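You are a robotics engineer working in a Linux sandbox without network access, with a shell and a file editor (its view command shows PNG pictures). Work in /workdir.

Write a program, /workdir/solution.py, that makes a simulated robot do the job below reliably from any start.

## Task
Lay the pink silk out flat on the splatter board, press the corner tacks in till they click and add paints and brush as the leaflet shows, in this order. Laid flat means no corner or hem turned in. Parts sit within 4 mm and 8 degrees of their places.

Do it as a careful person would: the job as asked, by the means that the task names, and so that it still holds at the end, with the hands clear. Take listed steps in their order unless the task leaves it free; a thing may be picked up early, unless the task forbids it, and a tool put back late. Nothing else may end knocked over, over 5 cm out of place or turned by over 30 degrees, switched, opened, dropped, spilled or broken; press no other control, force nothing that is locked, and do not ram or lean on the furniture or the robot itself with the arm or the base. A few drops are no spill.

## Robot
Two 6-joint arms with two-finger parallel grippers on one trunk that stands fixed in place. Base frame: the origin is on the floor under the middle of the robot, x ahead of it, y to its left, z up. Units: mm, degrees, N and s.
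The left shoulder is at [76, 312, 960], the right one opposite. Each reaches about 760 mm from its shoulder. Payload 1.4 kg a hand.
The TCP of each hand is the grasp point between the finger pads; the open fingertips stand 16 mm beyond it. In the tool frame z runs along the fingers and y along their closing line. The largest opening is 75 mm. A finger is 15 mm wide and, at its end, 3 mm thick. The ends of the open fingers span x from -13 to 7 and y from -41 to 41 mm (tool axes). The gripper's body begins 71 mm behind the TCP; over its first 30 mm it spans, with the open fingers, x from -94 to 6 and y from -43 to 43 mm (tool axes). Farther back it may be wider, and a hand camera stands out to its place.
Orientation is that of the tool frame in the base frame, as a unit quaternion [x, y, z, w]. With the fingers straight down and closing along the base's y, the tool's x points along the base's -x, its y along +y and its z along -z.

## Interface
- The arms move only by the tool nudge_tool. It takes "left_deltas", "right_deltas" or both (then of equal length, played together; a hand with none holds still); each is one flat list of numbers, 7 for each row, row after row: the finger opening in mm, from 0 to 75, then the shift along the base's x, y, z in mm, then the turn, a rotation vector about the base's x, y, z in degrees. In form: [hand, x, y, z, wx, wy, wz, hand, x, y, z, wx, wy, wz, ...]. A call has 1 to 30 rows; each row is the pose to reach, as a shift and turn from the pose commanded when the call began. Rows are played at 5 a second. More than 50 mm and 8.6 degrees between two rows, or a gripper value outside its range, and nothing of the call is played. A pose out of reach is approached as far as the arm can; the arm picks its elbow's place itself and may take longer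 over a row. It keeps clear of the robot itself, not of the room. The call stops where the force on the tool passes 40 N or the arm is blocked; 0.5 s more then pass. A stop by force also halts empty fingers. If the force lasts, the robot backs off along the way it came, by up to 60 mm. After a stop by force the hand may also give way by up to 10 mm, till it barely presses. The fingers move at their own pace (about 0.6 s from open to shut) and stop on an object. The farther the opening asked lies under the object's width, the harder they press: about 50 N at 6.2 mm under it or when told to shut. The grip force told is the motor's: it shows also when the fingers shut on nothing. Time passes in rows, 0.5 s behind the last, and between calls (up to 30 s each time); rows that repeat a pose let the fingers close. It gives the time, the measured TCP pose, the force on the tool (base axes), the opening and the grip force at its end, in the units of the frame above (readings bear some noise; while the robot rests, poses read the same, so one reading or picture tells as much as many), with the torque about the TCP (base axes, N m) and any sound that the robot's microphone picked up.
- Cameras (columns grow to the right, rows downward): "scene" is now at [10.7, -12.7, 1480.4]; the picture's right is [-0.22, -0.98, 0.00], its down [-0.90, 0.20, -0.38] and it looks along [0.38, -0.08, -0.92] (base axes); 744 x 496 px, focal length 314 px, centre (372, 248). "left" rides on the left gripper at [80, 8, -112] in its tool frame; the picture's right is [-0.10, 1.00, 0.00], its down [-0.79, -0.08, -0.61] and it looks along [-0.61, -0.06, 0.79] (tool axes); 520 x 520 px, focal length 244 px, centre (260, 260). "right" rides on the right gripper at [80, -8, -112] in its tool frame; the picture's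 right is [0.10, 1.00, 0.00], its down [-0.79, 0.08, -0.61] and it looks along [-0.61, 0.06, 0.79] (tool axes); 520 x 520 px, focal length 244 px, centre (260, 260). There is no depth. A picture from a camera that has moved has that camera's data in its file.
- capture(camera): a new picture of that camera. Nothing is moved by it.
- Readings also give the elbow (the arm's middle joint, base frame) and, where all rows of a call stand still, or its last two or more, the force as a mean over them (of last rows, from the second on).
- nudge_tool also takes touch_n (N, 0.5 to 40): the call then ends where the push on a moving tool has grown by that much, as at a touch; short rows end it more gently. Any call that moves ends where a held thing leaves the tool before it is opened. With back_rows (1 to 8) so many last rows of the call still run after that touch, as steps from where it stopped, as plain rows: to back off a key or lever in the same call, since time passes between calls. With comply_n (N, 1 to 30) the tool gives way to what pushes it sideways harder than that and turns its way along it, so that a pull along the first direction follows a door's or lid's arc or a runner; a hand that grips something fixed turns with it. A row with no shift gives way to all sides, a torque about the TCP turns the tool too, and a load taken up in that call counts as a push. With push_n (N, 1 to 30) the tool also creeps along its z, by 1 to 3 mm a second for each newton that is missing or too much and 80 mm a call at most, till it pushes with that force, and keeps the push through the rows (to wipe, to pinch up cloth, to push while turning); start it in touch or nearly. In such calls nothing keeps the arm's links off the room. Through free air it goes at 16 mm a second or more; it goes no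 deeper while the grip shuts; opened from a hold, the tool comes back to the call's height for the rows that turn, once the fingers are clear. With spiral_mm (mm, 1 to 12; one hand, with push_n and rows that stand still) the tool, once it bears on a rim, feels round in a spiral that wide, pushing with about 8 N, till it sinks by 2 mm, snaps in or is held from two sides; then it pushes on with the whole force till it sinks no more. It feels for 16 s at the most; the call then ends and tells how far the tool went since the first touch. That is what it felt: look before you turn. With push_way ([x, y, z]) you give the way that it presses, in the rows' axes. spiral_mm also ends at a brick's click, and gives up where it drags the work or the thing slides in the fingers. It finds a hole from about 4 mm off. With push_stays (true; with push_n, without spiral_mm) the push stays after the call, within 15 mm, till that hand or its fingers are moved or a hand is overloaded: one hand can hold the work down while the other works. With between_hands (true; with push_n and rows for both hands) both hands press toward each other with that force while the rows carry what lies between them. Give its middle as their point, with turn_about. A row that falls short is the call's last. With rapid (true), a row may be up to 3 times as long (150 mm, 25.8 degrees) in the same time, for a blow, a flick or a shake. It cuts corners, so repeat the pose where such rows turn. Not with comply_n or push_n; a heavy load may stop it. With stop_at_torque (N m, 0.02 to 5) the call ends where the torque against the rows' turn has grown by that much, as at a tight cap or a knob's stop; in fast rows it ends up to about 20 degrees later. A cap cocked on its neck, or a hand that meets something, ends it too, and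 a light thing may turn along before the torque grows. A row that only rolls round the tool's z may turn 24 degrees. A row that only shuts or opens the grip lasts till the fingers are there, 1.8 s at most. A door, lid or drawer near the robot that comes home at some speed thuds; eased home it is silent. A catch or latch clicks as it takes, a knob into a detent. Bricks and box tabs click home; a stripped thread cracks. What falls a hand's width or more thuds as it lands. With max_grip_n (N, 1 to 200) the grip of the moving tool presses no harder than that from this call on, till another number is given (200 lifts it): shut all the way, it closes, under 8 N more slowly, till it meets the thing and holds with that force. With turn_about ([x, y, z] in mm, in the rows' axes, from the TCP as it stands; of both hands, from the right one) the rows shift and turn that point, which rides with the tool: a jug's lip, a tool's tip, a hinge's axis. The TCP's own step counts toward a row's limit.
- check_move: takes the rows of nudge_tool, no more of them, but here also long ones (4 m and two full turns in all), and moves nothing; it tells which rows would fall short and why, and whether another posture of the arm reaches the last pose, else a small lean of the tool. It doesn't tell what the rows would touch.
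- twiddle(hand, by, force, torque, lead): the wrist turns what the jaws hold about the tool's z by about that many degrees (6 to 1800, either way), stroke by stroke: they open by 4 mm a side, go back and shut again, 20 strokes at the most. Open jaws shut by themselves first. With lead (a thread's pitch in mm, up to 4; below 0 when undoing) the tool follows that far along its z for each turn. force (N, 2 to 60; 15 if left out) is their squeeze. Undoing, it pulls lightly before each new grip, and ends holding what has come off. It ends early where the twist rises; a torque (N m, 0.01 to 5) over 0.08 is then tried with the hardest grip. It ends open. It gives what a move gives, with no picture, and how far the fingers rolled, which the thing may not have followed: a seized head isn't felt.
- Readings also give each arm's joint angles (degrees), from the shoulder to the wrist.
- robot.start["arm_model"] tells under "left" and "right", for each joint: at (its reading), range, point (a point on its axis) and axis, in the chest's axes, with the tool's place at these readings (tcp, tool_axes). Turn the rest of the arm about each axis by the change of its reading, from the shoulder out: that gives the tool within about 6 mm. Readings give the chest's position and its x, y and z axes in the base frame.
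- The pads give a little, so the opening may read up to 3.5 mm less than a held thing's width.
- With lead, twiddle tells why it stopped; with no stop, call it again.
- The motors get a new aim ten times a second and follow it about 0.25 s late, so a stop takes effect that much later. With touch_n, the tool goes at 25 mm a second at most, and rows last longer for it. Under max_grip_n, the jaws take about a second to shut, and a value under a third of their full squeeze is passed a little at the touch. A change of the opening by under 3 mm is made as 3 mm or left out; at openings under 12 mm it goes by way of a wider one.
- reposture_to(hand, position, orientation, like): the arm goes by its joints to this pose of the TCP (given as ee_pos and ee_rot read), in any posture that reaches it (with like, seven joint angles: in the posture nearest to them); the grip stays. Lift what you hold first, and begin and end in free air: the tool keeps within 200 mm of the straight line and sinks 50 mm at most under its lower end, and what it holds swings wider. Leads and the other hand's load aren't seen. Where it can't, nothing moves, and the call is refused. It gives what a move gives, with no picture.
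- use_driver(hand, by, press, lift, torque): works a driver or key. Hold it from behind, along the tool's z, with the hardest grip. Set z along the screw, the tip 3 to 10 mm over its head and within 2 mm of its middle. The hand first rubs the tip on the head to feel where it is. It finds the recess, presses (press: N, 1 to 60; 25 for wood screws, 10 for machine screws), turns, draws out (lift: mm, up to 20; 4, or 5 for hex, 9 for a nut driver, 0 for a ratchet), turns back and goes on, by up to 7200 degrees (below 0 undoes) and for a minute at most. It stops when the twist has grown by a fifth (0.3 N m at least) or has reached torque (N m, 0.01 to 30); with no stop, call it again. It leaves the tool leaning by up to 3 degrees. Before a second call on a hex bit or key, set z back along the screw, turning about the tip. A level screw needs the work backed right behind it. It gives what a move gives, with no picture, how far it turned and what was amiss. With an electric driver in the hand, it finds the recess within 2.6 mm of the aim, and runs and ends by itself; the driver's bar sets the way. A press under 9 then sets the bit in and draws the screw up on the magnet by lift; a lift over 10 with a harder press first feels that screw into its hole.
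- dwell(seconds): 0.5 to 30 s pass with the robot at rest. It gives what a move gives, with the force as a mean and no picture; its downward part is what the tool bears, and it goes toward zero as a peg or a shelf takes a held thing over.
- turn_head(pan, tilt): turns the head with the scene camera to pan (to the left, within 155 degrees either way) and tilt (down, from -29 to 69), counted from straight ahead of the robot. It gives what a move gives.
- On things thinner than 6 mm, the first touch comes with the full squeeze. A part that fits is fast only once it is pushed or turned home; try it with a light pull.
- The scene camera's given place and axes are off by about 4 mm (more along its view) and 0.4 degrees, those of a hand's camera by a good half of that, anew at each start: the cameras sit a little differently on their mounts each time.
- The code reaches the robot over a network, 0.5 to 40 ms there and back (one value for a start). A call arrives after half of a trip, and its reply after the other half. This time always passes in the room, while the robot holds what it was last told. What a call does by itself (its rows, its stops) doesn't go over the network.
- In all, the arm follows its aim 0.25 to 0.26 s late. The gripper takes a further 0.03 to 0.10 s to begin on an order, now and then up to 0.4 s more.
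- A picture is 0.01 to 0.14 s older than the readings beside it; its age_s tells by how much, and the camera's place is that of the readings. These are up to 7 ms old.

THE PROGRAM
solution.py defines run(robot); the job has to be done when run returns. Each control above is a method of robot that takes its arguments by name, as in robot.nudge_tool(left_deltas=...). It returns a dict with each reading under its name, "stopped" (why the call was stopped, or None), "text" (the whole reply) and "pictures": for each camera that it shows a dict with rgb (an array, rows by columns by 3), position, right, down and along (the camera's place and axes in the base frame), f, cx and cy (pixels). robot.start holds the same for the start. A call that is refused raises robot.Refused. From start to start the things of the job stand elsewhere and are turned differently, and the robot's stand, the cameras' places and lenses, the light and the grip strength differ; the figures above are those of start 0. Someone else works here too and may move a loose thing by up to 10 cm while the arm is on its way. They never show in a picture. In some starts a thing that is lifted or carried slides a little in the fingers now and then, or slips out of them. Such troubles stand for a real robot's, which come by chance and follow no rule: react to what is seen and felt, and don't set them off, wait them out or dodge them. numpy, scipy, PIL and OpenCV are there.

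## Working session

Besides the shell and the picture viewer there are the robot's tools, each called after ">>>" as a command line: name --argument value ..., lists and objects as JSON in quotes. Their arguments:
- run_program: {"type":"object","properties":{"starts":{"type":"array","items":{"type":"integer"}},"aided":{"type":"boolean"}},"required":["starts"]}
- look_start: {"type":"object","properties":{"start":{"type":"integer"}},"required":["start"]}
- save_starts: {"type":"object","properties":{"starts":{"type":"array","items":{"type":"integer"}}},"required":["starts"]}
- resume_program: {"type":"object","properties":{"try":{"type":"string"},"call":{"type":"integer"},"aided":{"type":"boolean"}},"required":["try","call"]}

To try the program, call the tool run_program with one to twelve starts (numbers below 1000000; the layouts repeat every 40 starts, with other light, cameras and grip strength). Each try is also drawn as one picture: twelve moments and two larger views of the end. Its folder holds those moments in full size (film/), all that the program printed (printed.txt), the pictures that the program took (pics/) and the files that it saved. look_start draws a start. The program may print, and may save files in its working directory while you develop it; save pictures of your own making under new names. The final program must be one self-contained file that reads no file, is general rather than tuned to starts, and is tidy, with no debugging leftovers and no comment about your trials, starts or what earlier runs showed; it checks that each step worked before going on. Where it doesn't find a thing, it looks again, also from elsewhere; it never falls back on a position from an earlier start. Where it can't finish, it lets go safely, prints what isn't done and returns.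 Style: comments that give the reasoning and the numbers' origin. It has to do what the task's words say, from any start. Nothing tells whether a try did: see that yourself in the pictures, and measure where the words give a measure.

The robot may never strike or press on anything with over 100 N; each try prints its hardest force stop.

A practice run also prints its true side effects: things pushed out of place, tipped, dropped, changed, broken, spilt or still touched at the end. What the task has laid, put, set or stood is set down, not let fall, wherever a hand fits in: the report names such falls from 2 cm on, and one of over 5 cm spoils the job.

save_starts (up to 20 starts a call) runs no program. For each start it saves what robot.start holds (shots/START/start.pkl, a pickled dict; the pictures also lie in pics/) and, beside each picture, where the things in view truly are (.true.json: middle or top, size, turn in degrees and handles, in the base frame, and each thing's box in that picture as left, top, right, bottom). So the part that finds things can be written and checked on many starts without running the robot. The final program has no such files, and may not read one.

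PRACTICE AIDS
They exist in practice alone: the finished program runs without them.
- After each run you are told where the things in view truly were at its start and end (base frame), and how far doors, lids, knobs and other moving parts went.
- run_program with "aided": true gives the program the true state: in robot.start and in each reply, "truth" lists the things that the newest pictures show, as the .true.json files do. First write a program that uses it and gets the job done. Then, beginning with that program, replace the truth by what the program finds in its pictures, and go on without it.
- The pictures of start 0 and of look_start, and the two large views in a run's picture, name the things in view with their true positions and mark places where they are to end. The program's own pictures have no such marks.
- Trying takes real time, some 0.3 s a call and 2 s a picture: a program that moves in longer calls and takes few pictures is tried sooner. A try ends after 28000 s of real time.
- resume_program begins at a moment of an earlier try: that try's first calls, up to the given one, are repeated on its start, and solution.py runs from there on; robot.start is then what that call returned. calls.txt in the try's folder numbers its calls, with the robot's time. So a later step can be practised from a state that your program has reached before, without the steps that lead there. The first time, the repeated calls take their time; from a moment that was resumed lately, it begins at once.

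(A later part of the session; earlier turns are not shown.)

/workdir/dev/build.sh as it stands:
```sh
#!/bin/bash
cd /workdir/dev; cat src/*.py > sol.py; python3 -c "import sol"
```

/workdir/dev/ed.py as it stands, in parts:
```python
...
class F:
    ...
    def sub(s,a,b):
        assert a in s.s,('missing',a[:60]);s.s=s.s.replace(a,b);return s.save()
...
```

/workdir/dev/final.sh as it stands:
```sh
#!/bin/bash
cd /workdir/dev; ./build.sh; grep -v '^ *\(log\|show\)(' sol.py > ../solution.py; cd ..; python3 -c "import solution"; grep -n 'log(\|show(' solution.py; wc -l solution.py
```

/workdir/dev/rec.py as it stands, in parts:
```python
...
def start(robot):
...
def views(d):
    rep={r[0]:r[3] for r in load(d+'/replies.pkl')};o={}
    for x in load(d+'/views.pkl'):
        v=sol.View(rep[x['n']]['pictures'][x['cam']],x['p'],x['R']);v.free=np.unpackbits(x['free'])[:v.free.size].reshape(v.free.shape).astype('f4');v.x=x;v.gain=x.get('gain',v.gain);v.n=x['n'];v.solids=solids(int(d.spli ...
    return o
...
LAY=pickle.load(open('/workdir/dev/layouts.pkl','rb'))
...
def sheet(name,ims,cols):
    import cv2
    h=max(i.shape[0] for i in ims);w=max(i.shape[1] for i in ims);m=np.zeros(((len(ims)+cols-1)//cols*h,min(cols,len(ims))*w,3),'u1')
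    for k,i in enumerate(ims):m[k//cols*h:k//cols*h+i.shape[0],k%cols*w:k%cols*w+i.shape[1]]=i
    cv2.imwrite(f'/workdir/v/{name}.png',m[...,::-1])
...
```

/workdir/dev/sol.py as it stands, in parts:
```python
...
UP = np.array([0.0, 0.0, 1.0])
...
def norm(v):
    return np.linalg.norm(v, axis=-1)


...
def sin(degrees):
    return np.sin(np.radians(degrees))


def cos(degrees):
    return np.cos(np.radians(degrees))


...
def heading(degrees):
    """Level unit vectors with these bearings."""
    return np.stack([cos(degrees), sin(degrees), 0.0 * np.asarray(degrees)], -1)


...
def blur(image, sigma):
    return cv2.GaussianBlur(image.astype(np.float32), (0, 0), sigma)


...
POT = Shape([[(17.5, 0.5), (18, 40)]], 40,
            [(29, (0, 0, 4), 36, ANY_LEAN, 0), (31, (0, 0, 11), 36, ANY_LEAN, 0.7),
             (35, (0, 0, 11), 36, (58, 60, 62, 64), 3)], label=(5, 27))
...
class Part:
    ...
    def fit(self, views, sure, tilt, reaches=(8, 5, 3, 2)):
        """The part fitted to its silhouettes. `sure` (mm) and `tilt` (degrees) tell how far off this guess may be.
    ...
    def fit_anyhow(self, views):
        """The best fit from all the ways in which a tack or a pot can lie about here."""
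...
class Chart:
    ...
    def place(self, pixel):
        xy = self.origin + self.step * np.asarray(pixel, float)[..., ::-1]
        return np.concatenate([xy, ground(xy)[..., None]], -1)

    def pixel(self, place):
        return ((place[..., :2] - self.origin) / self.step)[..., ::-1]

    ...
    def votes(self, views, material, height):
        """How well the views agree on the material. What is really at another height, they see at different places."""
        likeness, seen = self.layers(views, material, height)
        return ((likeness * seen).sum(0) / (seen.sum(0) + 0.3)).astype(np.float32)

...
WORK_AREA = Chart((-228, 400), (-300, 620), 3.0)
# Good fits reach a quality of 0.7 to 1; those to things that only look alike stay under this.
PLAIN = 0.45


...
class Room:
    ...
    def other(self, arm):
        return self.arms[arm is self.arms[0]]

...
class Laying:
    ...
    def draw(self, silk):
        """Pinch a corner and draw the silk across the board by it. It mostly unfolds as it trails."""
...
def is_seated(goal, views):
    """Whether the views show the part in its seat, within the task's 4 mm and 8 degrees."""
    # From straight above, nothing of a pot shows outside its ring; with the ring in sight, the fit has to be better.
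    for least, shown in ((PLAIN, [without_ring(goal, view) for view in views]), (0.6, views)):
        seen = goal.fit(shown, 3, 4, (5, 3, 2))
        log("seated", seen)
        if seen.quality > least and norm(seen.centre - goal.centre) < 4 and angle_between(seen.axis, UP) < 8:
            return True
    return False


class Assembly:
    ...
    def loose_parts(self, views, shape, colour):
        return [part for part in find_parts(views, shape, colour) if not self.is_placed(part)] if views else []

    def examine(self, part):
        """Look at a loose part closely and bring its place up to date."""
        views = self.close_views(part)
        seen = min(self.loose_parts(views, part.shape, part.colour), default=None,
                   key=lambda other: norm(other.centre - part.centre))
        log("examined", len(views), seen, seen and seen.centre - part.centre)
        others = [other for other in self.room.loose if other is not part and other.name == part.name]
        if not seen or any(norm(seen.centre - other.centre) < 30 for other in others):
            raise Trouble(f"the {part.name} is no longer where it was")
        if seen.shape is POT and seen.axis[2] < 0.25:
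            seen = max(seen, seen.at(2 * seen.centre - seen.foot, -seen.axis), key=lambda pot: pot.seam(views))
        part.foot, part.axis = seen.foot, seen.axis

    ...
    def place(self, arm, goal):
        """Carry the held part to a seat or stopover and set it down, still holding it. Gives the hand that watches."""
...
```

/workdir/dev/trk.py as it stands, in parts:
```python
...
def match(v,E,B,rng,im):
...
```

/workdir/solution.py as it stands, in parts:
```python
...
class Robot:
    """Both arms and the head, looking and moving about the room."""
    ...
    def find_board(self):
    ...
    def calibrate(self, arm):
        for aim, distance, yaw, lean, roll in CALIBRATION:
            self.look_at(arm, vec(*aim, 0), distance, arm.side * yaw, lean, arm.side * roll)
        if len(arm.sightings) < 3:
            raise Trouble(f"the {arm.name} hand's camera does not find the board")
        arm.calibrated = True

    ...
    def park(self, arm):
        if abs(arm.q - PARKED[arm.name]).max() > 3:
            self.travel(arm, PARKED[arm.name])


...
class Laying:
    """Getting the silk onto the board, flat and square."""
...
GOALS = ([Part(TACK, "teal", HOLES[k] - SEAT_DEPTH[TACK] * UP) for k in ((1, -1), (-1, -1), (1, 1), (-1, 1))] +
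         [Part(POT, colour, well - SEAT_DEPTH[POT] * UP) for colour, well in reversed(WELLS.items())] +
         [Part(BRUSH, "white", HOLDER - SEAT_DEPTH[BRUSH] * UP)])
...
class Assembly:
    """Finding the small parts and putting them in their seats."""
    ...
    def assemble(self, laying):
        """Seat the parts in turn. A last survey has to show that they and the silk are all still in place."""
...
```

```bash
cd /workdir; sed -n 140,180p runs/057_start7/out.txt | cut -c1-200; echo ....; sed -n 116,162p runs/057_start16/out.txt | cut -c1-200; cat dev/t_lying2.py; cat dev/rec.py; ls runs/057_start7 runs/057_start16
```

```text
[668 938s] seated <red pot [ 55.9 198.5   7.8] tilt 1@-138 q1.00 err [ 0.9  0.5 -1.2] t0>
[673 950s] examined 2 <blue pot [ 42.5 303.7  -0.7] tilt 0@-149 q0.93 err [ 0.5 -0.3 -0.7] t0> [ 0.6  0.4 -1.2]
[673 950s] plan 3.64 left 20.0 [ -3.  198.    9.5] [0. 0. 1.]
[676 955s] before pick <blue pot [ 42.8 303.7  -0.9] tilt 1@-152 q0.95 err [ 0.8 -0.3 -0.9] t0> [ 0.3 -0.  -0.1]
[681 958s] before pick <blue pot [ 42.9 303.6  -1. ] tilt 1@-143 q0.97 err [ 0.9 -0.4 -1. ] t0> [ 0.1 -0.1 -0.1]
[685 963s] gripped 35.1 [-1.5  0.2 -0.4] <blue pot [ 42.9 303.6  -1. ] tilt 1@-143 q0.84 err [ 0.9 -0.4 -1. ] t0>
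[689 967s] INJECT 8 8 <blue pot [ -3.9 198.7  58.2] tilt 0@33 q0.00 err [ 0.1  0.7 -1.8] t1>
[692 970s] TROUBLE the blue pot is not properly in the fingers
[718 1009s] seated <tack [130.  -94.6   8.7] tilt 1@165 q0.93 err [-1.   0.4  0.7] t0>
[718 1009s] seated <tack [-131.3  -94.9    7.5] tilt 1@94 q0.87 err [-0.3  0.1 -0.5] t0>
[718 1009s] seated <tack [131.   95.1   7.7] tilt 1@-170 q0.84 err [-0.   0.1 -0.3] t0>
[718 1009s] seated <tack [-131.1   95.     7.4] tilt 1@114 q0.91 err [-0.1 -0.  -0.6] t0>
[718 1009s] seated <red pot [ 55.  198.3   8.9] tilt 0@-13 q0.76 err [-0.   0.3 -0.1] t0>
[722 1016s] seated <blue pot [  0.6 201.2   9.5] tilt 3@43 q0.30 err [-3.4  0.2 -4.5] t62>
[722 1016s] seated <blue pot [ -0.3 200.9  11. ] tilt 0@8 q0.25 err [-4.3 -0.1 -3. ] t62>
[722 1016s] seat checked blue pot 2 False
[722 1016s] found <brush [-26.1 494.9  -6.8] tilt 90@-11 q0.98 err [ 1.9 -0.1 -0.8] t90>
[722 1016s] found <yellow pot [164.8 273.5   0.3] tilt 0@-117 q0.78 err [-0.2  0.5  0.3] t0>
[722 1016s] found <black pot [-180.   246.4   -0.5] tilt 0@-33 q0.74 err [-0.   0.4 -0.5] t0>
[722 1016s] found <blue pot [  3.5 201.2  12.9] tilt 61@24 q0.67 err [-0.5  0.2 -1.1] t62>
[724 1030s] silk lack [2.1 0.8] short [ 0.4  1.1  0.3 -1.2  0.7 -0.3 -0.6 -0.3] miss 3.4 T[[124 123 0] [123 -123 0] [-125 -122 0] [-122 126 0]] 1.0 top5
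[728 1040s] examined 2 None None
[728 1040s] TROUBLE the blue pot is no longer where it was
[749 1073s] seated <tack [130.8 -95.    7.6] tilt 0@106 q0.80 err [-0.2  0.  -0.4] t0>
[749 1073s] seated <tack [-131.4  -94.9    7.9] tilt 2@172 q0.90 err [-0.4  0.1 -0.1] t0>
[749 1073s] seated <tack [131.2  94.8   7.4] tilt 0@8 q0.75 err [ 0.2 -0.2 -0.6] t0>
[749 1073s] seated <tack [-131.3   94.4    8.4] tilt 1@-110 q0.83 err [-0.3 -0.6  0.4] t0>
[749 1073s] seated <red pot [ 55.6 198.    8.5] tilt 1@-167 q0.84 err [ 0.6 -0.  -0.5] t0>
[753 1081s] seated <blue pot [  0.5 201.6   9.6] tilt 2@29 q0.36 err [-3.5  0.6 -4.4] t62>
[753 1081s] seated <blue pot [ -0.3 200.9  11.2] tilt 1@20 q0.27 err [-4.3 -0.1 -2.8] t62>
[753 1081s] seat checked blue pot 2 False
[753 1081s] found <brush [-25.5 494.6  -5.5] tilt 90@-11 q0.83 err [ 2.5 -0.4  0.5] t90>
[753 1081s] found <yellow pot [164.7 273.5   0.5] tilt 0@-151 q0.86 err [-0.3  0.5  0.5] t0>
[753 1081s] found <black pot [-179.8  246.6   -0.1] tilt 0@-20 q0.73 err [ 0.2  0.6 -0.1] t0>
[753 1081s] found <blue pot [  3.3 201.   13.4] tilt 62@26 q0.75 err [-0.7  0.  -0.6] t62>
[755 1097s] silk lack [2.1 0.8] short [ 0.4  1.   0.3 -1.2  0.6 -0.3 -0.6 -0.3] miss 3.4 T[[124 123 0] [123 -123 0] [-125 -122 0] [-122 126 0]] 1.0 top5
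[759 1107s] examined 2 None None
[759 1107s] TROUBLE the blue pot is no longer where it was
[780 1144s] seated <tack [130.8 -95.1   7.6] tilt 1@-157 q0.98 err [-0.2 -0.1 -0.4] t0>
[780 1144s] seated <tack [-131.   -95.2    7.3] tilt 3@-91 q0.77 err [-0.  -0.2 -0.7] t0>
[780 1144s] seated <tack [131.1  94.8   7.4] tilt 1@-123 q0.95 err [ 0.1 -0.2 -0.6] t0>
....
[529 788s] plan 3.66 left 15.0 [-61.  198.    9.5] [0. 0. 1.]
[533 794s] before pick <black pot [152.9 289.8  -0.4] tilt 0@-122 q0.74 err [ 0.9 -0.2 -0.4] t0> [ 0.4 -0.1 -0.2]
[537 797s] before pick <black pot [153.2 289.7  -0.6] tilt 0@-130 q0.81 err [ 1.2 -0.3 -0.6] t0> [ 0.3 -0.  -0.3]
[543 802s] gripped 35.1 [-0.7  0.8 -0.1] <black pot [153.2 289.7  -0.6] tilt 0@-130 q0.76 err [ 0.2 -0.3 -0.6] t0>
[547 806s] INJECT 5 13 <black pot [ 40.7 216.9  97. ] tilt 0@-14 q0.00 err [ 0.7 -0.1 -1. ] t1>
[550 811s] TROUBLE the black pot is not properly in the fingers
[576 850s] seated <tack [130.9 -94.9   7.7] tilt 1@153 q1.00 err [-0.1  0.1 -0.3] t0>
[576 850s] seated <tack [-131.   -94.8    7.5] tilt 1@103 q0.86 err [ 0.   0.2 -0.5] t0>
[576 850s] seated <tack [130.9  95.    7.6] tilt 1@-151 q0.97 err [-0.1  0.  -0.4] t0>
[576 850s] seated <tack [-131.1   95.2    7.5] tilt 1@92 q0.93 err [-0.1  0.2 -0.5] t0>
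[576 850s] seated <red pot [ 55.4 198.4   8.5] tilt 0@123 q1.00 err [-0.6 -0.6 -0.5] t0>
[576 850s] seated <blue pot [ -2.7 197.9   8.4] tilt 0@65 q1.00 err [ 0.3 -0.1 -0.6] t0>
[580 857s] seated <black pot [-61.6 198.1   9.1] tilt 0@-164 q0.02 err [ -78.6 -188.9   11.1] t90>
[580 857s] seated <black pot [-61.7 198.7   6.8] tilt 0@124 q0.07 err [ -78.7 -188.3    8.8] t90>
[580 857s] seat checked black pot 2 False
[580 857s] found <brush [ 44.4 476.7  -5.8] tilt 90@-11 q0.97 err [ 0.4 -0.3  0.2] t90>
[580 857s] found <yellow pot [-132.4  456.6   -0.7] tilt 0@138 q0.83 err [-0.4 -0.4 -0.7] t0>
[580 857s] found <black pot [ 17.6 387.6  -1.5] tilt 90@163 q0.72 err [0.6 0.6 0.5] t90>
[582 874s] silk lack [-0.8 -2.9] short [ 0.1  0.  -1.1 -0.8  0.6 -0.7  1.   0.9] miss 2.0 T[[123 124 0] [123 -124 0] [-124 -124 0] [-125 125 1]] 1.0 top3
[586 883s] examined 2 <black pot [ 18.2 386.7  -2.8] tilt 90@162 q0.69 err [ 1.2 -0.3 -0.8] t90> [ 0.6 -0.8 -1.4]
[586 883s] plan 17.89 left 90.0 [ 12.  300.   -2.1] [0.7 0.7 0. ]
[589 893s] before pick <black pot [ 17.4 386.7  -3. ] tilt 90@-17 q0.48 err [ 0.4 -0.3 -1. ] t90> [-0.9 -0.3 -0.1]
[594 896s] before pick <black pot [ 17.7 386.9  -3.2] tilt 90@-18 q0.47 err [ 0.7 -0.1 -1.2] t90> [ 0.4  0.4 -0.2]
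[597 899s] gripped 34.7 [-0.1  0.1 -0.3] <black pot [ 17.7 386.9  -3.2] tilt 90@-18 q0.72 err [ 0.7 -0.1 -1.2] t90>
[605 910s] held <black pot [ 11.4 298.7  50.1] tilt 90@45 q0.42 err [-0.6 -0.3  0.1] t90> 34.7 2
[609 912s] held <black pot [ 11.4 300.9  12.4] tilt 90@45 q0.54 err [-0.6 -0.1  0.4] t90> 34.7 2
[615 918s] set down [2.9 0.1 0.3] [1.3 0.2 0.5] <black pot [ 15.  300.   -1.9] tilt 90@45 q0.00 err [0.  0.  0.1] t89>
[624 936s] examined 2 None None
[624 936s] TROUBLE the black pot is no longer where it was
[645 970s] seated <tack [130.7 -94.9   7.7] tilt 1@135 q0.97 err [-0.3  0.1 -0.3] t0>
[645 970s] seated <tack [-130.9  -94.9    7.5] tilt 0@100 q0.93 err [ 0.1  0.1 -0.5] t0>
[645 970s] seated <tack [131.1  94.8   7.5] tilt 0@100 q0.99 err [ 0.1 -0.2 -0.5] t0>
[645 970s] seated <tack [-130.9   94.9    7.2] tilt 0@-86 q0.89 err [ 0.1 -0.1 -0.8] t0>
[645 970s] seated <red pot [ 55.6 198.5   8.5] tilt 0@122 q0.99 err [-0.4 -0.5 -0.5] t0>
[645 970s] seated <blue pot [ -2.5 198.2   8.5] tilt 1@-118 q1.00 err [ 0.5  0.2 -0.5] t0>
[649 978s] seated <black pot [-61.6 198.    9.1] tilt 0@-160 q0.02 err [ -76.6 -103.    11.1] t90>
[649 978s] seated <black pot [-61.9 198.5   7.3] tilt 1@139 q0.06 err [ -76.9 -102.5    9.3] t90>
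[649 978s] seat checked black pot 2 False
[649 978s] found <brush [ 47.2 475.8  -5.5] tilt 90@-11 q0.87 err [ 3.2 -1.2  0.5] t90>
[649 978s] found <yellow pot [-132.5  456.    -0.1] tilt 0@137 q0.93 err [-0.5 -1.  -0.1] t0>
[649 978s] found <black pot [ 14.7 300.5  -1.7] tilt 90@45 q0.72 err [-0.3 -0.5  0.3] t90>
[651 993s] silk lack [-0.8 -3.6] short [-0.   0.  -1.1 -0.7  0.6 -0.7  1.   0.9] miss 2.1 T[[123 124 0] [123 -124 0] [-124 -124 0] [-125 125 1]] 1.0 top3
[655 1002s] examined 2 None None
[655 1002s] TROUBLE the black pot is no longer where it was
[676 1038s] seated <tack [130.6 -95.1   7.9] tilt 1@-143 q0.99 err [-0.4 -0.1 -0.1] t0>
[676 1038s] seated <tack [-131.   -95.1    7.3] tilt 1@-99 q0.75 err [ 0.  -0.1 -0.7] t0>
[676 1038s] seated <tack [130.9  94.9   7.7] tilt 0@-170 q0.96 err [-0.1 -0.1 -0.3] t0>
import rec,sol,sys,re,time
from sol import *
run=sys.argv[1];V=rec.views('/workdir/runs/'+run);B=rec.LAY[int(run.split('start')[1])%40][0];N=sorted(V)
for l in open(f'/workdir/runs/{run}/out.txt'):
    m=re.match(r'\[(\d+) .*\] examined',l)
    if not m:continue
    n=int(m[1]);views=[V[k] for k in N if k<=n][-2:]
    for t in views[-1].x['truth']:
        if 'pot' in t['name'] and t['tilt']>60:
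            c=t['centre']-B;col=t['name'].split()[0]
            if not all(v.sees(c).all() and norm(v.p-c)<330 for v in views):continue
            t0=time.time();F=find_parts(views,POT,col);s=''
            for f in F:
                a,b=f.seam(views),f.at(2*f.centre-f.foot,-f.axis).seam(views)
                s+=f'err {f.centre-c} q{f.quality:.2f} tilt {angle_between(f.axis,UP):.0f} @{bearing(f.axis*(1 if a>b else -1)):.0f} seam {max(a,b):.0f}/{min(a,b):.0f}'
            print(n,col,c,s,f'{time.time()-t0:.1f}s',flush=True)
"""Recorder for practice runs: wraps the robot, logs to out.txt, pickles views."""
import sys,pickle,time,traceback,numpy as np
np.set_printoptions(precision=1,suppress=True,linewidth=200)
import sol
class Rec:
    def __init__(s,robot):
        s._r=robot;s.start=robot.start;s.Refused=robot.Refused;s.n=0;s.truth=robot.start.get('truth');s.f=open('replies.pkl','wb');s.t=0
        pickle.dump((0,'start',{},robot.start),s.f)
    def __getattr__(s,name):
        def f(**kw):
            s.n+=1
            r=getattr(s._r,name)(**kw);s.truth=r.get('truth',s.truth);s.t=r.get('t',s.t)
            pickle.dump((s.n,name,kw,r),s.f);s.f.flush()
            if name!='check_move':
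                odd=[l for l in r['text'].split('\n') if not l.startswith(('stops so far','t:','left_','right_','chest','head','taken','left joints','right joints'))]
                if odd or r['stopped']: print(f'  [{s.n}]',r['stopped'],'|'.join(odd)[:260])
            return r
        return f
def tsilk():
    s=[t for t in R.truth or [] if t['name']=='pink silk']
    return f"T{(np.array(s[0]['own_corners'])-R.B).round().astype(int).tolist()} {s[0]['lies_open']} top{s[0]['top_z']-760:.0f}".replace(', ',' ') if s else ''
def fmt(x):
    if isinstance(x,sol.Assembly):snap(x);return ''
    if isinstance(x,sol.Silk):
        m=x.miss
        if m<15:return f"lack {x.lacks[:2]} short {x.shortfalls.ravel()} miss {m:.1f} "+tsilk()
        return f'lack {x.lacks[:2].round()} '+tsilk()
    if isinstance(x,sol.Part):
        s=f'<{x.name} {x.centre} tilt {sol.angle_between(x.axis,sol.UP):.0f}@{sol.bearing(x.axis):.0f} q{x.quality:.2f}'
        T=[t for t in R.truth or [] if x.name.split()[-1]==t['name'].split()[-1] and (x.shape is not sol.POT or x.colour in t['name'])]
        if T:
            t=min(T,key=lambda t:sol.norm(t['centre']-R.B-x.centre));s+=f" err {x.centre-(t['centre']-R.B)} t{t['tilt']}"
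        return s+'>'
    return round(float(x),2) if isinstance(x,(float,np.floating)) else x
def start(robot):
    global R
    sys.stdout=open('out.txt','w',buffering=1);R=Rec(robot)
    import os
    R.k=int(os.getcwd().split('start')[-1].split('_')[0]);R.B=LAY[R.k%40][0]
    sol.log=lambda *a:print(f'[{R.n} {R.t:.0f}s]',*[fmt(x) for x in a])
    init=sol.Robot.__init__
    def ini(s,r):init(s,r);R.rob=s
    sol.Robot.__init__=ini
    def show(t,*arms):
        for a in arms:R.capture(camera=a.name)
        R.capture(camera='scene');sol.log(t,tsilk(),*[a.force for a in arms])
    sol.show=show
    ov=sol.Robot.overview
    def o(s):
        v=ov(s);v.n=R.n;pickle.dump(dict(n=R.n,cam='scene',p=v.p,R=v.R,free=np.packbits(v.free>0),gain=v.gain,truth=R.truth),vf);vf.flush();return v
    sol.Robot.overview=o
    vf=open('views.pkl','wb');look=sol.Arm.look
    def lk(s,*a,**k):
        n=len(s.sightings);v=look(s,*a,**k);v.n=R.n
        pickle.dump(dict(n=R.n,cam=s.name,p=v.p,R=v.R,free=np.packbits(v.free>0),tcp=s.pose(),width=s.width,board=len(s.sightings)>n,local=s.local,gain=v.gain,held=s.held and (s.held.foot,s.held.axis),truth=R.truth),vf);vf.flush();return v
    sol.Arm.look=lk
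    return R
sol.Shape.__reduce__=lambda s:{id(sol.TACK):'TACK',id(sol.POT):'POT',id(sol.BRUSH):'BRUSH'}[id(s)]
sol.Link.__getstate__=lambda s:dict(s.__dict__,robot=None)
def snap(o):
    pickle.dump(o,open(f'snap{R.n}.pkl','wb'))
def restore(run,n,robot=None):
    o=pickle.load(open(f'/workdir/runs/{run}/snap{n}.pkl','rb'))
    if robot:o.robot.link.robot=robot;robot.n=n
    return o
def load(f):
    f=open(f,'rb');o=[]
    while 1:
        try:o.append(pickle.load(f))
        except Exception: return o
def views(d):
    rep={r[0]:r[3] for r in load(d+'/replies.pkl')};o={}
    for x in load(d+'/views.pkl'):
        v=sol.View(rep[x['n']]['pictures'][x['cam']],x['p'],x['R']);v.free=np.unpackbits(x['free'])[:v.free.size].reshape(v.free.shape).astype('f4');v.x=x;v.gain=x.get('gain',v.gain);v.n=x['n'];v.solids=solids(int(d.split('start')[-1].split('_')[0]));o[x['n']]=v
    return o
def old():
    o={}
    for k,(rgb,f,c,p,R,free,b) in pickle.load(open('/workdir/dev/old_views.pkl','rb')).items():
        v=sol.View(dict(rgb=rgb,f=f,cx=c[0],cy=c[1]),p,R);v.free=np.unpackbits(free)[:v.free.size].reshape(v.free.shape).astype('f4');v.board=b;o[k]=v
    return o
LAY=pickle.load(open('/workdir/dev/layouts.pkl','rb'))
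def zoom(v,c,mm=35,px=380):
    """virtual camera looking at c, up is up; returns View"""
    import cv2
    z=sol.unit(c-v.p);x=sol.unit(np.cross(z,sol.UP));d=sol.norm(c-v.p)
    w=sol.View(dict(rgb=np.zeros((px,px,3),'u1'),f=px/2/mm*d,cx=px/2,cy=px/2),v.p,np.column_stack([x,np.cross(z,x),z]))
    uv=v.project(w.p+100*w.rays(sol.grid(range(px),range(px))[:,::-1])).reshape(px,px,2).astype('f4')
    w.rgb=cv2.remap(v.rgb,uv[...,0],uv[...,1],cv2.INTER_CUBIC);return w
def sheet(name,ims,cols):
    import cv2
    h=max(i.shape[0] for i in ims);w=max(i.shape[1] for i in ims);m=np.zeros(((len(ims)+cols-1)//cols*h,min(cols,len(ims))*w,3),'u1')
    for k,i in enumerate(ims):m[k//cols*h:k//cols*h+i.shape[0],k%cols*w:k%cols*w+i.shape[1]]=i
    cv2.imwrite(f'/workdir/v/{name}.png',m[...,::-1])
def scenes(ks=range(40)):
    SV=pickle.load(open('/workdir/dev/scene_poses.pkl','rb'))
    for k in ks:
        v=sol.View(pickle.load(open(f'/workdir/shots/{k}/start.pkl','rb'))['pictures']['scene'],*SV[k][:2]);v.balance(None);v.solids=solids(k);yield k,v
def draw(v,part,mm=35,px=200,text=''):
    import cv2
    w=zoom(v,part.centre,mm,px)
    for u in w.project(part.contour(v)[0]):cv2.circle(w.rgb,tuple(np.round(u).astype(int)),0 if px<250 else 1,(255,0,255),-1)
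    cv2.putText(w.rgb,text,(3,12),0,.4,(255,0,0));return w.rgb

def solids(k):
    B,T=LAY[k%40];t=[t for t in T if 'block' in t['name']][0];S=sol.Solid
    return [S((0,0,-520),(2000,2000,500)),S((0,42.6,-50),(154.8,197.4,50)),S((119,198,15),[15]*3),S(t['centre']-B,(55,55,9),sol.rot('z',t['yaw']))]
runs/057_start16:
calls.txt
film
film.png
out.txt
pics
printed.txt
replies.pkl
snap197.pkl
solution.py
views.pkl

runs/057_start7:
calls.txt
film
film.png
out.txt
pics
printed.txt
replies.pkl
snap212.pkl
solution.py
views.pkl
```

```bash
cd /workdir/dev; cat > t_exam.py <<'E'
import rec,sol,sys,re,time
from sol import *
run=sys.argv[1];V=rec.views('/workdir/runs/'+run);B=rec.LAY[int(run.split('start')[1])%40][0];N=sorted(V)
last=None;ims=[]
for l in open(f'/workdir/runs/{run}/out.txt'):
    m=re.match(r'\[(\d+) .*\] found <(\w+) pot \[(.*?)\] tilt (\d+)@(-?\d+)',l)
    if m and m[2]==sys.argv[2]:
        c=np.array(m[3].split(),float);ax=sin(int(m[4]))*heading(int(m[5]))+cos(int(m[4]))*UP;last=Part(POT,m[2],c-20*ax,ax)
    m=re.match(r'\[(\d+) .*\] examined 2 None',l)
    if not m or not last:continue
    n=int(m[1]);views=[V[k] for k in N if k<=n][-2:]
    f=last.fit(views,5,8,(5,3,2));g=last.fit_anyhow(views)
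    heights=(22,36);votes=sum(WORK_AREA.votes(views,last.colour,h) for h in heights)/2;votes=blur(votes,3)-blur(votes,9)
    px=WORK_AREA.pixel(last.centre).round().astype(int);w=votes[px[1]-8:px[1]+9,px[0]-8:px[0]+9]
    _,pk,_,pp=cv2.minMaxLoc(votes)
    print(n,f.centre-last.centre,f'q{f.quality:.2f} any q{g.quality:.2f}',g.centre-last.centre,'local peak %.2f global %.2f'%(w.max(),pk),WORK_AREA.place(pp))
    if len(ims)<6:ims+=[rec.draw(v,f,45,260) for v in views]
rec.sheet(sys.argv[3],ims,6)
E
python3 t_exam.py 057_start7 blue a; python3 t_exam.py 057_start16 black b
```

```text
728 [-0.  -0.4  0.1] q0.80 any q0.79 [-0.  -0.4  0.1] local peak 0.44 global 0.44 [  3. 210.   0.]
759 [ 0.1 -0.1 -0.2] q0.79 any q0.81 [ 0.1 -0.2 -0.2] local peak 0.44 global 0.44 [  3. 210.   0.]
790 [-0.1 -0.1 -0.3] q0.81 any q0.82 [-0.  -0.1 -0.3] local peak 0.44 global 0.44 [  3. 210.   0.]
821 [-0.1 -0.1 -0. ] q0.80 any q0.80 [-0.1  0.   0.1] local peak 0.44 global 0.44 [  3. 210.   0.]
852 [ 0.1 -0.1 -0.5] q0.82 any q0.81 [ 0.  -0.  -0.2] local peak 0.44 global 0.44 [  3. 210.   0.]
883 [-0.1  0.  -0.1] q0.80 any q0.80 [-0.1 -0.1 -0.2] local peak 0.44 global 0.44 [  3. 210.   0.]
960 [ 0.  -0.2 -0.3] q0.82 any q0.82 [-0.1 -0.2 -0.3] local peak 0.44 global 0.44 [  3. 210.   0.]
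624 [0. 0. 0.] q0.00 any q0.00 [0.  0.  1.5] local peak -0.00 global 0.33 [318.  90. -20.]
655 [-0.3 -0.5  0.2] q0.69 any q0.88 [-0.   0.2  0.6] local peak 0.27 global 0.34 [318.  90. -20.]
686 [-0.1 -0.4  0.1] q0.67 any q0.80 [0.2 0.3 0.4] local peak 0.27 global 0.35 [318.  90. -20.]
717 [-0.4 -0.3  0.6] q0.65 any q0.82 [-0.1  0.4  0.9] local peak 0.27 global 0.34 [318.  90. -20.]
748 [-0.3 -0.5  0.3] q0.67 any q0.82 [0.  0.1 0.8] local peak 0.27 global 0.35 [318.  90. -20.]
779 [ 0.  -0.4  0.3] q0.70 any q0.83 [0.3 0.3 0.6] local peak 0.27 global 0.34 [318.  90. -20.]
810 [-0.3 -0.3  0.3] q0.71 any q0.85 [-0.1  0.3  0.7] local peak 0.27 global 0.34 [321.  90. -20.]
841 [-0.5 -0.5  0.6] q0.69 any q0.81 [-0.3  0.2  1. ] local peak 0.27 global 0.34 [318.  90. -20.]
```

```bash
cd /workdir/dev; cat stub_lying.py; cat ed.py; python3 - <<'E'
from ed import F
F('70').sub('''        seen = min(self.loose_parts(views, part.shape, part.colour), default=None,
                   key=lambda other: norm(other.centre - part.centre))
''','''        found = self.loose_parts(views, part.shape, part.colour)
        if all(norm(other.centre - part.centre) > 30 for other in found):
            # A search from scratch can miss a part that lies oddly. Its last known pose is a better first guess.
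            again = part.fit(views, 5, 8, (5, 3, 2))
            found += [again] * (again.quality > CLEAR)
        seen = min(found, default=None, key=lambda other: norm(other.centre - part.centre))
''')
F('70').sub('(0.6, views)):','(CLEAR, views)):')
F('30').sub('''# Good fits reach a quality of 0.7 to 1; those to things that only look alike stay under this.
PLAIN = 0.45
''','''# Good fits reach a quality of 0.7 to 1. Those to things that only look alike stay under the first of these,
# and a pot's fit to the empty ring of its colour under the second.
PLAIN, CLEAR = 0.45, 0.6
''')
E
./build.sh; grep -n "CLEAR\b" sol.py; grep -nE "^(689|690|691|692|693|694|695|696|616|617|618|619|620) " ../runs/057_start7/calls.txt ../runs/057_start16/calls.txt | cut -c1-160; head -3 ../runs/057_start7/calls.txt | cut -c1-200
```

```text
import sys,traceback; sys.path.insert(0,'/workdir/dev')
import rec,sol
def run(robot):
    robot=rec.start(robot)
    try:
        r=sol.Robot(robot);r.find_board();r.room.placed=sol.GOALS[:5]
        for arm in r.arms:r.calibrate(arm);r.park(arm)
        laying=sol.Laying(r);a=sol.Assembly(r);sol.log('snap',a);a.assemble(laying);sol.log('DONE')
    except Exception: sol.log(traceback.format_exc()[-700:])
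"""tiny edit helpers: F('40').sub(a,b).between(a,b,new).save()"""
import glob
class F:
    def __init__(s,k):s.p=glob.glob(f'/workdir/dev/src/{k}*.py')[0];s.s=open(s.p).read()
    def sub(s,a,b):
        assert a in s.s,('missing',a[:60]);s.s=s.s.replace(a,b);return s.save()
    def between(s,a,b,new):
        i=s.s.index(a);j=s.s.index(b,i) if b else len(s.s);s.s=s.s[:i]+new+s.s[j:];return s.save()
    def save(s):open(s.p,'w').write(s.s);return s
744:PLAIN, CLEAR = 0.45, 0.6
1861:    for least, shown in ((PLAIN, [without_ring(goal, view) for view in views]), (CLEAR, views)):
1940:            found += [again] * (again.quality > CLEAR)
../runs/057_start7/calls.txt:616:616 882.6 s capture
../runs/057_start7/calls.txt:617:617 882.8 s capture
../runs/057_start7/calls.txt:618:618 883.9 s nudge_tool
../runs/057_start7/calls.txt:619:619 884.6 s nudge_tool
../runs/057_start7/calls.txt:620:620 885.4 s nudge_tool
../runs/057_start7/calls.txt:689:689 967.0 s nudge_tool
../runs/057_start7/calls.txt:690:690 967.9 s nudge_tool
../runs/057_start7/calls.txt:691:691 968.8 s nudge_tool
../runs/057_start7/calls.txt:692:692 969.9 s nudge_tool
../runs/057_start7/calls.txt:693:693 970.8 s nudge_tool
../runs/057_start7/calls.txt:694:694 971.7 s nudge_tool
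../runs/057_start7/calls.txt:695:695 972.7 s nudge_tool
../runs/057_start7/calls.txt:696:696 973.8 s nudge_tool
../runs/057_start16/calls.txt:616:616 919.1 s nudge_tool
../runs/057_start16/calls.txt:617:617 920.0 s nudge_tool
../runs/057_start16/calls.txt:618:618 921.1 s nudge_tool
../runs/057_start16/calls.txt:619:619 921.9 s nudge_tool
../runs/057_start16/calls.txt:620:620 927.7 s nudge_tool
../runs/057_start16/calls.txt:689:689 1082.5 s nudge_tool
../runs/057_start16/calls.txt:690:690 1082.5 s capture
../runs/057_start16/calls.txt:691:691 1084.7 s nudge_tool
../runs/057_start16/calls.txt:692:692 1084.7 s capture
../runs/057_start16/calls.txt:693:693 1086.9 s nudge_tool
../runs/057_start16/calls.txt:694:694 1086.9 s capture
../runs/057_start16/calls.txt:695:695 1089.1 s nudge_tool
../runs/057_start16/calls.txt:696:696 1089.1 s capture
1 3.1 s nudge_tool
2 6.3 s nudge_tool
3 7.4 s turn_head
```

```bash
cd /workdir/dev; cat > stub_lying.py <<'E'
import sys,traceback; sys.path.insert(0,'/workdir/dev')
import rec,sol
def run(robot):
    robot=rec.start(robot)
    try:
        r=sol.Robot(robot);r.find_board();r.room.placed=sol.GOALS[:{7:5,16:6}[robot.k]]
        for arm in r.arms:r.calibrate(arm);r.park(arm)
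        laying=sol.Laying(r);a=sol.Assembly(r);sol.log('snap',a);a.assemble(laying);sol.log('DONE')
    except Exception: sol.log(traceback.format_exc()[-700:])
E
cp stub_lying.py ../solution.py
```

```text
(no output)
```

>>> resume_program --try "057_start7" --call 718 --aided true

```text
start 7: the program ran to its end; ended at 1107 s after 49 calls; force stops 0; side effects: none; picture: runs/058_start7/film.png
truly, at the start (base frame, mm): pink silk middle [413.0, -491.0, 757.0], its own corners [[439.0, -429.0, 740.0], [452.0, -559.0, 740.0], [343.0, -591.0, 740.0], [347.0, -378.0, 742.0]], 43% lying open; splatter board top [450.0, -190.0, 760.0], turned -90.0 degrees; red paint pot middle [521.0, 207.0, 760.0], turned -79.0 degrees; blue paint pot middle [492.0, 114.0, 760.0], turned 16.0 degrees; black paint pot middle [270.0, 56.0, 760.0], turned -13.0 degrees; yellow paint pot middle [615.0, 83.0, 760.0], turned 11.0 degrees; white splatter brush middle [422.0, 305.0, 754.0], turned -101.0 degrees; silk tack middle [355.0, 233.0, 756.0], turned -30.0 degrees; silk tack middle [304.0, 296.0, 759.0], turned -80.0 degrees; silk tack middle [417.0, 92.0, 759.0], turned -153.0 degrees; silk tack middle [731.0, 152.0, 759.0], turned 58.0 degrees; tack block middle [340.0, 155.0, 749.0], turned -90.0 degrees; brush rest middle [416.0, 307.0, 747.0], turned -101.0 degrees
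truly, at the end (base frame, mm): pink silk middle [450.0, -189.0, 761.0], its own corners [[574.0, -67.0, 760.0], [573.0, -313.0, 760.0], [325.0, -312.0, 760.0], [328.0, -64.0, 760.0]], 100% lying open; splatter board top [450.0, -190.0, 760.0], turned -90.0 degrees; red paint pot middle [505.0, 8.0, 769.0], turned -59.0 degrees; blue paint pot middle [454.0, 11.0, 774.0], turned 71.0 degrees; black paint pot middle [270.0, 56.0, 760.0], turned -13.0 degrees; yellow paint pot middle [615.0, 83.0, 760.0], turned 11.0 degrees; white splatter brush middle [422.0, 305.0, 754.0], turned -101.0 degrees; silk tack middle [581.0, -95.0, 768.0], turned -144.0 degrees; silk tack middle [319.0, -95.0, 768.0], turned 180.0 degrees; silk tack middle [581.0, -285.0, 768.0], turned -141.0 degrees; silk tack middle [319.0, -285.0, 768.0], turned 18.0 degrees; tack block middle [340.0, 155.0, 749.0], turned -90.0 degrees; splatter board leaflet middle [801.0, -153.0, 873.0], turned -99.0 degrees
```

```bash
cd /workdir; cut -c1-260 runs/058_start7/out.txt | tail -30; cat runs/058_start7/calls.txt | tail -8
```

```text
[32 1071s] snap 
[43 1084s] found <brush [-28.1 494.8  -5. ] tilt 90@-11 q0.98 err [-0.1 -0.2  1. ] t90>
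[43 1084s] found <yellow pot [165.  273.3   0.2] tilt 0@-144 q0.95 err [0.  0.3 0.2] t0>
[43 1084s] found <black pot [-180.1  246.8    0.3] tilt 0@114 q0.62 err [-0.1  0.8  0.3] t0>
[43 1084s] found <blue pot [  3.5 201.2  13.6] tilt 62@26 q0.79 err [-0.5  0.2 -0.4] t62>
[45 1097s] silk lack [2.1 0.8] short [ 0.4  1.2  0.2 -1.3  0.7 -0.1 -0.7 -0.3] miss 3.4 T[[124 123 0] [123 -123 0] [-125 -122 0] [-122 126 0]] 1.0 top5
[49 1107s] Traceback (most recent call last):
  File "solution.py", line 8, in run
    laying=sol.Laying(r);a=sol.Assembly(r);sol.log('snap',a);a.assemble(laying);sol.log('DONE')
                                                             ~~~~~~~~~~^^^^^^^^
  File "/workdir/dev/sol.py", line 2210, in assemble
    self.bring(goal)
    ~~~~~~~~~~^^^^^^
  File "/workdir/dev/sol.py", line 2143, in bring
    self.examine(part)
    ~~~~~~~~~~~~^^^^^^
  File "/workdir/dev/sol.py", line 1940, in examine
    found += [again] * (again.quality > CLEAR)
             ~~~~~~~~^~~~~~~~~~~~~~~~~~~~~~~~~
TypeError: can't multiply sequence by non-int of type 'numpy.bool'

760 1084.3 s nudge_tool
761 1084.4 s capture
762 1097.3 s nudge_tool
763 1097.3 s capture
764 1103.1 s nudge_tool
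765 1103.1 s capture
766 1107.4 s nudge_tool
767 1107.4 s capture
```

```bash
cd /workdir/dev; python3 - <<'E'
from ed import F
F('70').sub('''            found += [again] * (again.quality > CLEAR)
''','''            if again.quality > CLEAR:
                found.append(again)
''')
E
./build.sh
```

```text
(no output)
```

>>> resume_program --try "057_start7" --call 718 --aided true

```text
start 7: the program ran to its end; ended at 1510 s after 347 calls; force stops 0; side effects: none; picture: runs/059_start7/film.png
truly, at the start (base frame, mm): pink silk middle [413.0, -491.0, 757.0], its own corners [[439.0, -429.0, 740.0], [452.0, -559.0, 740.0], [343.0, -591.0, 740.0], [347.0, -378.0, 742.0]], 43% lying open; splatter board top [450.0, -190.0, 760.0], turned -90.0 degrees; red paint pot middle [521.0, 207.0, 760.0], turned -79.0 degrees; blue paint pot middle [492.0, 114.0, 760.0], turned 16.0 degrees; black paint pot middle [270.0, 56.0, 760.0], turned -13.0 degrees; yellow paint pot middle [615.0, 83.0, 760.0], turned 11.0 degrees; white splatter brush middle [422.0, 305.0, 754.0], turned -101.0 degrees; silk tack middle [355.0, 233.0, 756.0], turned -30.0 degrees; silk tack middle [304.0, 296.0, 759.0], turned -80.0 degrees; silk tack middle [417.0, 92.0, 759.0], turned -153.0 degrees; silk tack middle [731.0, 152.0, 759.0], turned 58.0 degrees; tack block middle [340.0, 155.0, 749.0], turned -90.0 degrees; brush rest middle [416.0, 307.0, 747.0], turned -101.0 degrees
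truly, at the end (base frame, mm): pink silk middle [450.0, -189.0, 761.0], its own corners [[574.0, -67.0, 760.0], [573.0, -313.0, 760.0], [325.0, -312.0, 760.0], [328.0, -64.0, 760.0]], 100% lying open; splatter board top [450.0, -190.0, 760.0], turned -90.0 degrees; red paint pot middle [505.0, 8.0, 769.0], turned -59.0 degrees; blue paint pot middle [446.0, 8.0, 769.0], turned 58.0 degrees; black paint pot middle [388.0, 8.0, 769.0], turned 47.0 degrees; yellow paint pot middle [331.0, 9.0, 769.0], turned -43.0 degrees; white splatter brush middle [568.0, 7.0, 841.0], turned -125.0 degrees; silk tack middle [581.0, -95.0, 768.0], turned -144.0 degrees; silk tack middle [319.0, -95.0, 768.0], turned 180.0 degrees; silk tack middle [581.0, -285.0, 768.0], turned -141.0 degrees; silk tack middle [319.0, -285.0, 768.0], turned 18.0 degrees; brush rest middle [416.0, 305.0, 747.0], turned -101.0 degrees; tack block middle [340.0, 155.0, 749.0], turned -90.0 degrees
```

```bash
cd /workdir; grep -v "seated <tack" runs/059_start7/out.txt | cut -c1-200 | sed -n 5,32p
```

```text
[43 1084s] found <blue pot [  3.  201.6  14.3] tilt 62@26 q0.79 err [-1.   0.6  0.3] t62>
[45 1097s] silk lack [2.1 0.9] short [ 0.4  1.1  0.2 -1.2  0.6 -0.2 -0.7 -0.4] miss 3.4 T[[124 123 0] [123 -123 0] [-125 -122 0] [-122 126 0]] 1.0 top5
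[49 1107s] examined 2 <blue pot [  3.5 200.9  13.2] tilt 62@26 q0.82 err [-0.5 -0.1 -0.8] t62> [ 0.4 -0.7 -1.1]
[49 1107s] plan 11.87 left 55.0 [ -3.  198.    9.5] [0. 0. 1.]
[53 1112s] before pick <blue pot [  3.6 200.8  13.2] tilt 62@27 q0.88 err [-0.4 -0.2 -0.8] t62> [ 0.2 -0.3  0. ]
[55 1113s] before pick <blue pot [  3.5 201.1  13.4] tilt 62@26 q0.86 err [-0.5  0.1 -0.6] t62> [-0.1  0.5  0.1]
[61 1118s] gripped 34.8 [-0.8  1.1 -0.5] <blue pot [  3.5 201.1  13.4] tilt 62@26 q0.79 err [ 0.5 -1.9  0.4] t62>
[69 1129s] held <blue pot [ -8.3 198.9  58.8] tilt 1@152 q0.95 err [-0.3 -0.1 -0.2] t1> 34.8 2
[73 1136s] held <blue pot [ -3.7 199.1  30.3] tilt 1@57 q0.95 err [0.3 0.1 0.3] t1> 34.8 1
[82 1144s] down [-0.5 -0.2 -0.1] [-0.5 -1.2  1.9] <blue pot [ -3.6 197.8   9.4] tilt 0@-52 q0.00 err [-0.6 -0.2  0.4] t1>
[87 1147s] seated <blue pot [ -3.7 197.9   8.4] tilt 2@-177 q0.97 err [ 0.3 -0.1 -0.6] t0>
[91 1157s] examined 2 <black pot [-179.9  246.4   -0.5] tilt 0@-155 q0.60 err [ 0.1  0.4 -0.5] t0> [ 0.3 -0.2 -0.6]
[91 1157s] plan 4.31 left 10.0 [-61.  198.    9.5] [0. 0. 1.]
[94 1162s] before pick <black pot [-179.6  246.4   -0.4] tilt 0@-156 q0.45 err [ 0.4  0.4 -0.4] t0> [ 0.3 -0.   0.1]
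[99 1165s] before pick <black pot [-179.8  246.3   -0.7] tilt 0@-157 q0.59 err [ 0.2  0.3 -0.7] t0> [-0.2 -0.1 -0.2]
[105 1170s] gripped 35.1 [-0.4  0.2  0.2] <black pot [-179.8  246.3   -0.7] tilt 0@-157 q0.64 err [ 0.2  0.3 -0.7] t0>
[113 1180s] held <black pot [-61.5 194.9  59.1] tilt 2@-178 q0.92 err [-0.5 -0.1  0.1] t0> 35.1 2
[117 1182s] held <black pot [-60.3 198.7  31.6] tilt 0@-109 q1.00 err [-0.3 -0.3 -0.4] t2> 35.1 2
[128 1192s] down [-0.3  0.2 -0.8] [-1.2  0.7  1.7] <black pot [-61.2 198.2   8.7] tilt 0@157 q0.00 err [-0.2  0.2 -1.3] t2>
[134 1196s] seated <black pot [-61.5 198.    8.1] tilt 1@-99 q1.00 err [ 0.5  0.  -0.9] t0>
[139 1208s] examined 2 <yellow pot [165.  273.6   0.2] tilt 1@-141 q0.96 err [-0.   0.6  0.2] t0> [ 0.2  0.2 -0.2]
[139 1208s] plan 5.39 left 30.0 [-119.   198.     9.5] [0. 0. 1.]
[143 1213s] before pick <yellow pot [165.2 273.3  -0.3] tilt 1@-137 q0.96 err [ 0.2  0.3 -0.3] t0> [ 0.2 -0.3 -0.5]
[148 1216s] before pick <yellow pot [166.4 272.5  -0.9] tilt 1@-130 q0.91 err [ 1.4 -0.5 -0.9] t0> [ 1.1 -0.8 -0.6]
[151 1220s] gripped 34.8 [ 0.4  0.9 -1.7] <yellow pot [166.4 272.5  -0.9] tilt 1@-130 q0.95 err [ 1.4 -0.5 -0.9] t0>
  [155] stopped in row 1 (left hand): the held thing left the tool; the commanded pose is now the measured one stopped in row 1 (left hand): the held thing left the tool; the commanded pose is now the
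[156 1226s] TROUBLE the yellow pot is not properly in the fingers
[182 1266s] seated <red pot [ 55.6 198.1   8.2] tilt 1@-159 q0.98 err [ 0.6  0.1 -0.8] t0>
```

>>> resume_program --try "057_start16" --call 645 --aided true

```text
start 16: the program ran to its end; ended at 1257 s after 201 calls; force stops 0; side effects: none; picture: runs/060_start16/film.png
truly, at the start (base frame, mm): pink silk middle [363.0, -391.0, 757.0], its own corners [[389.0, -329.0, 740.0], [402.0, -459.0, 740.0], [293.0, -491.0, 740.0], [297.0, -278.0, 742.0]], 43% lying open; splatter board top [400.0, -90.0, 760.0], turned -90.0 degrees; red paint pot middle [450.0, 301.0, 760.0], turned -160.0 degrees; blue paint pot middle [387.0, 173.0, 760.0], turned 93.0 degrees; black paint pot middle [552.0, 200.0, 760.0], turned -17.0 degrees; yellow paint pot middle [268.0, 367.0, 760.0], turned 175.0 degrees; white splatter brush middle [444.0, 387.0, 754.0], turned -101.0 degrees; silk tack middle [249.0, 177.0, 759.0], turned -35.0 degrees; silk tack middle [447.0, 164.0, 757.0], turned -136.0 degrees; silk tack middle [207.0, 307.0, 759.0], turned -89.0 degrees; silk tack middle [540.0, 309.0, 759.0], turned -66.0 degrees; brush rest middle [438.0, 389.0, 747.0], turned -101.0 degrees; tack block middle [290.0, 255.0, 749.0], turned -90.0 degrees
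truly, at the end (base frame, mm): pink silk middle [400.0, -90.0, 760.0], its own corners [[523.0, 34.0, 760.0], [523.0, -214.0, 760.0], [276.0, -214.0, 760.0], [275.0, 35.0, 761.0]], 100% lying open; splatter board top [400.0, -90.0, 760.0], turned -90.0 degrees; red paint pot middle [456.0, 109.0, 769.0], turned 173.0 degrees; blue paint pot middle [397.0, 108.0, 769.0], turned 132.0 degrees; black paint pot middle [339.0, 107.0, 769.0], turned -84.0 degrees; yellow paint pot middle [281.0, 108.0, 769.0], turned 110.0 degrees; white splatter brush middle [518.0, 107.0, 841.0], turned -134.0 degrees; silk tack middle [531.0, 5.0, 768.0], turned -90.0 degrees; silk tack middle [269.0, -185.0, 768.0], turned 135.0 degrees; silk tack middle [269.0, 5.0, 768.0], turned -74.0 degrees; silk tack middle [531.0, -185.0, 768.0], turned -131.0 degrees; tack block middle [290.0, 255.0, 749.0], turned -90.0 degrees; brush rest middle [438.0, 389.0, 747.0], turned -101.0 degrees
```

```bash
cd /workdir; grep -v "seated <tack" runs/060_start16/out.txt | cut -c1-200 | sed -n 2,24p
```

```text
[43 1041s] found <brush [ 44.9 474.1  -2. ] tilt 90@-11 q0.91 err [ 0.9 -2.9  4. ] t90>
[43 1041s] found <yellow pot [-132.4  455.7    0.1] tilt 0@148 q0.96 err [-0.4 -1.3  0.1] t0>
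[43 1041s] found <black pot [ 15.3 301.1  -0.9] tilt 91@-135 q0.71 err [0.3 0.1 1.1] t90>
[45 1051s] silk lack [-0.8 -2.2] short [-0.1 -0.  -1.  -1.   0.8 -0.2  0.8  0.7] miss 2.2 T[[123 124 0] [123 -124 0] [-124 -124 0] [-125 125 1]] 1.0 top3
[49 1060s] examined 2 <black pot [ 14.7 300.7  -1. ] tilt 90@-135 q0.84 err [-0.3 -0.3  1. ] t90> [-0.6 -0.4 -0.1]
[49 1060s] plan 8.64 left 60.0 [-61.  198.    9.5] [0. 0. 1.]
[52 1065s] before pick <black pot [ 14.6 300.6  -1. ] tilt 90@45 q0.91 err [-0.4 -0.4  1. ] t90> [-0. -0. -0.]
[57 1068s] before pick <black pot [ 14.6 300.6  -1. ] tilt 90@45 q0.84 err [-0.4 -0.4  1. ] t90> [-0.1  0.   0. ]
[60 1072s] gripped 34.9 [ 0.8 -0.1 -0.5] <black pot [ 14.6 300.6  -1. ] tilt 90@45 q0.71 err [-0.4  0.6  1. ] t90>
[68 1084s] held <black pot [-61.2 198.9  59.4] tilt 3@-87 q0.99 err [-0.2 -0.1  0.4] t3> 34.9 2
[72 1086s] held <black pot [-60.2 198.9  30.5] tilt 1@-57 q0.76 err [ 1.8 -0.1  0.5] t1> 34.9 2
[81 1094s] down [-0.2  0.2 -0.6] [0.2 0.5 2.5] <black pot [-61.2 198.2   8.9] tilt 0@-133 q0.00 err [ 0.8  0.2 -0.1] t1>
[87 1098s] seated <black pot [-60.2 198.2   8.3] tilt 1@138 q0.96 err [ 0.8  1.2 -0.7] t0>
[92 1112s] examined 2 <yellow pot [-132.2  456.7    0.4] tilt 0@159 q0.85 err [-0.2 -0.3  0.4] t0> [0.1 1.1 0.3]
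[92 1112s] plan 4.3 left 0.0 [-119.   198.     9.5] [0. 0. 1.]
[96 1117s] before pick <yellow pot [-132.6  456.2    0.2] tilt 0@159 q0.94 err [-0.6 -0.8  0.2] t0> [-0.4 -0.6 -0.2]
[100 1119s] before pick <yellow pot [-132.2  456.9   -0.1] tilt 0@164 q0.96 err [-0.2 -0.1 -0.1] t0> [ 0.4  0.7 -0.3]
[103 1123s] gripped 34.9 [1.7 0.  1.4] <yellow pot [-132.2  456.9   -0.1] tilt 0@164 q0.96 err [-1.2  0.9 -0.1] t0>
[111 1133s] held <yellow pot [-120.8  195.3   57.9] tilt 1@-119 q0.98 err [-0.8  0.3 -0.1] t0> 34.9 2
[115 1135s] held <yellow pot [-117.7  199.8   30.9] tilt 0@-148 q1.00 err [ 0.3 -0.2 -0.1] t0> 34.9 2
[121 1141s] down [ 0.3  0.1 -0.9] [-0.2  0.6  0.4] <yellow pot [-118.7  198.1    8.6] tilt 0@-140 q0.00 err [-0.7  0.1 -0.4] t1>
[127 1144s] seated <yellow pot [-119.1  198.1    8.7] tilt 1@-83 q1.00 err [-0.1  0.1 -0.3] t0>
[132 1157s] examined 2 <brush [ 45.4 476.7  -4.5] tilt 90@-11 q0.99 err [ 1.4 -0.3  1.5] t90> [ 0.5  2.6 -2.4]
```

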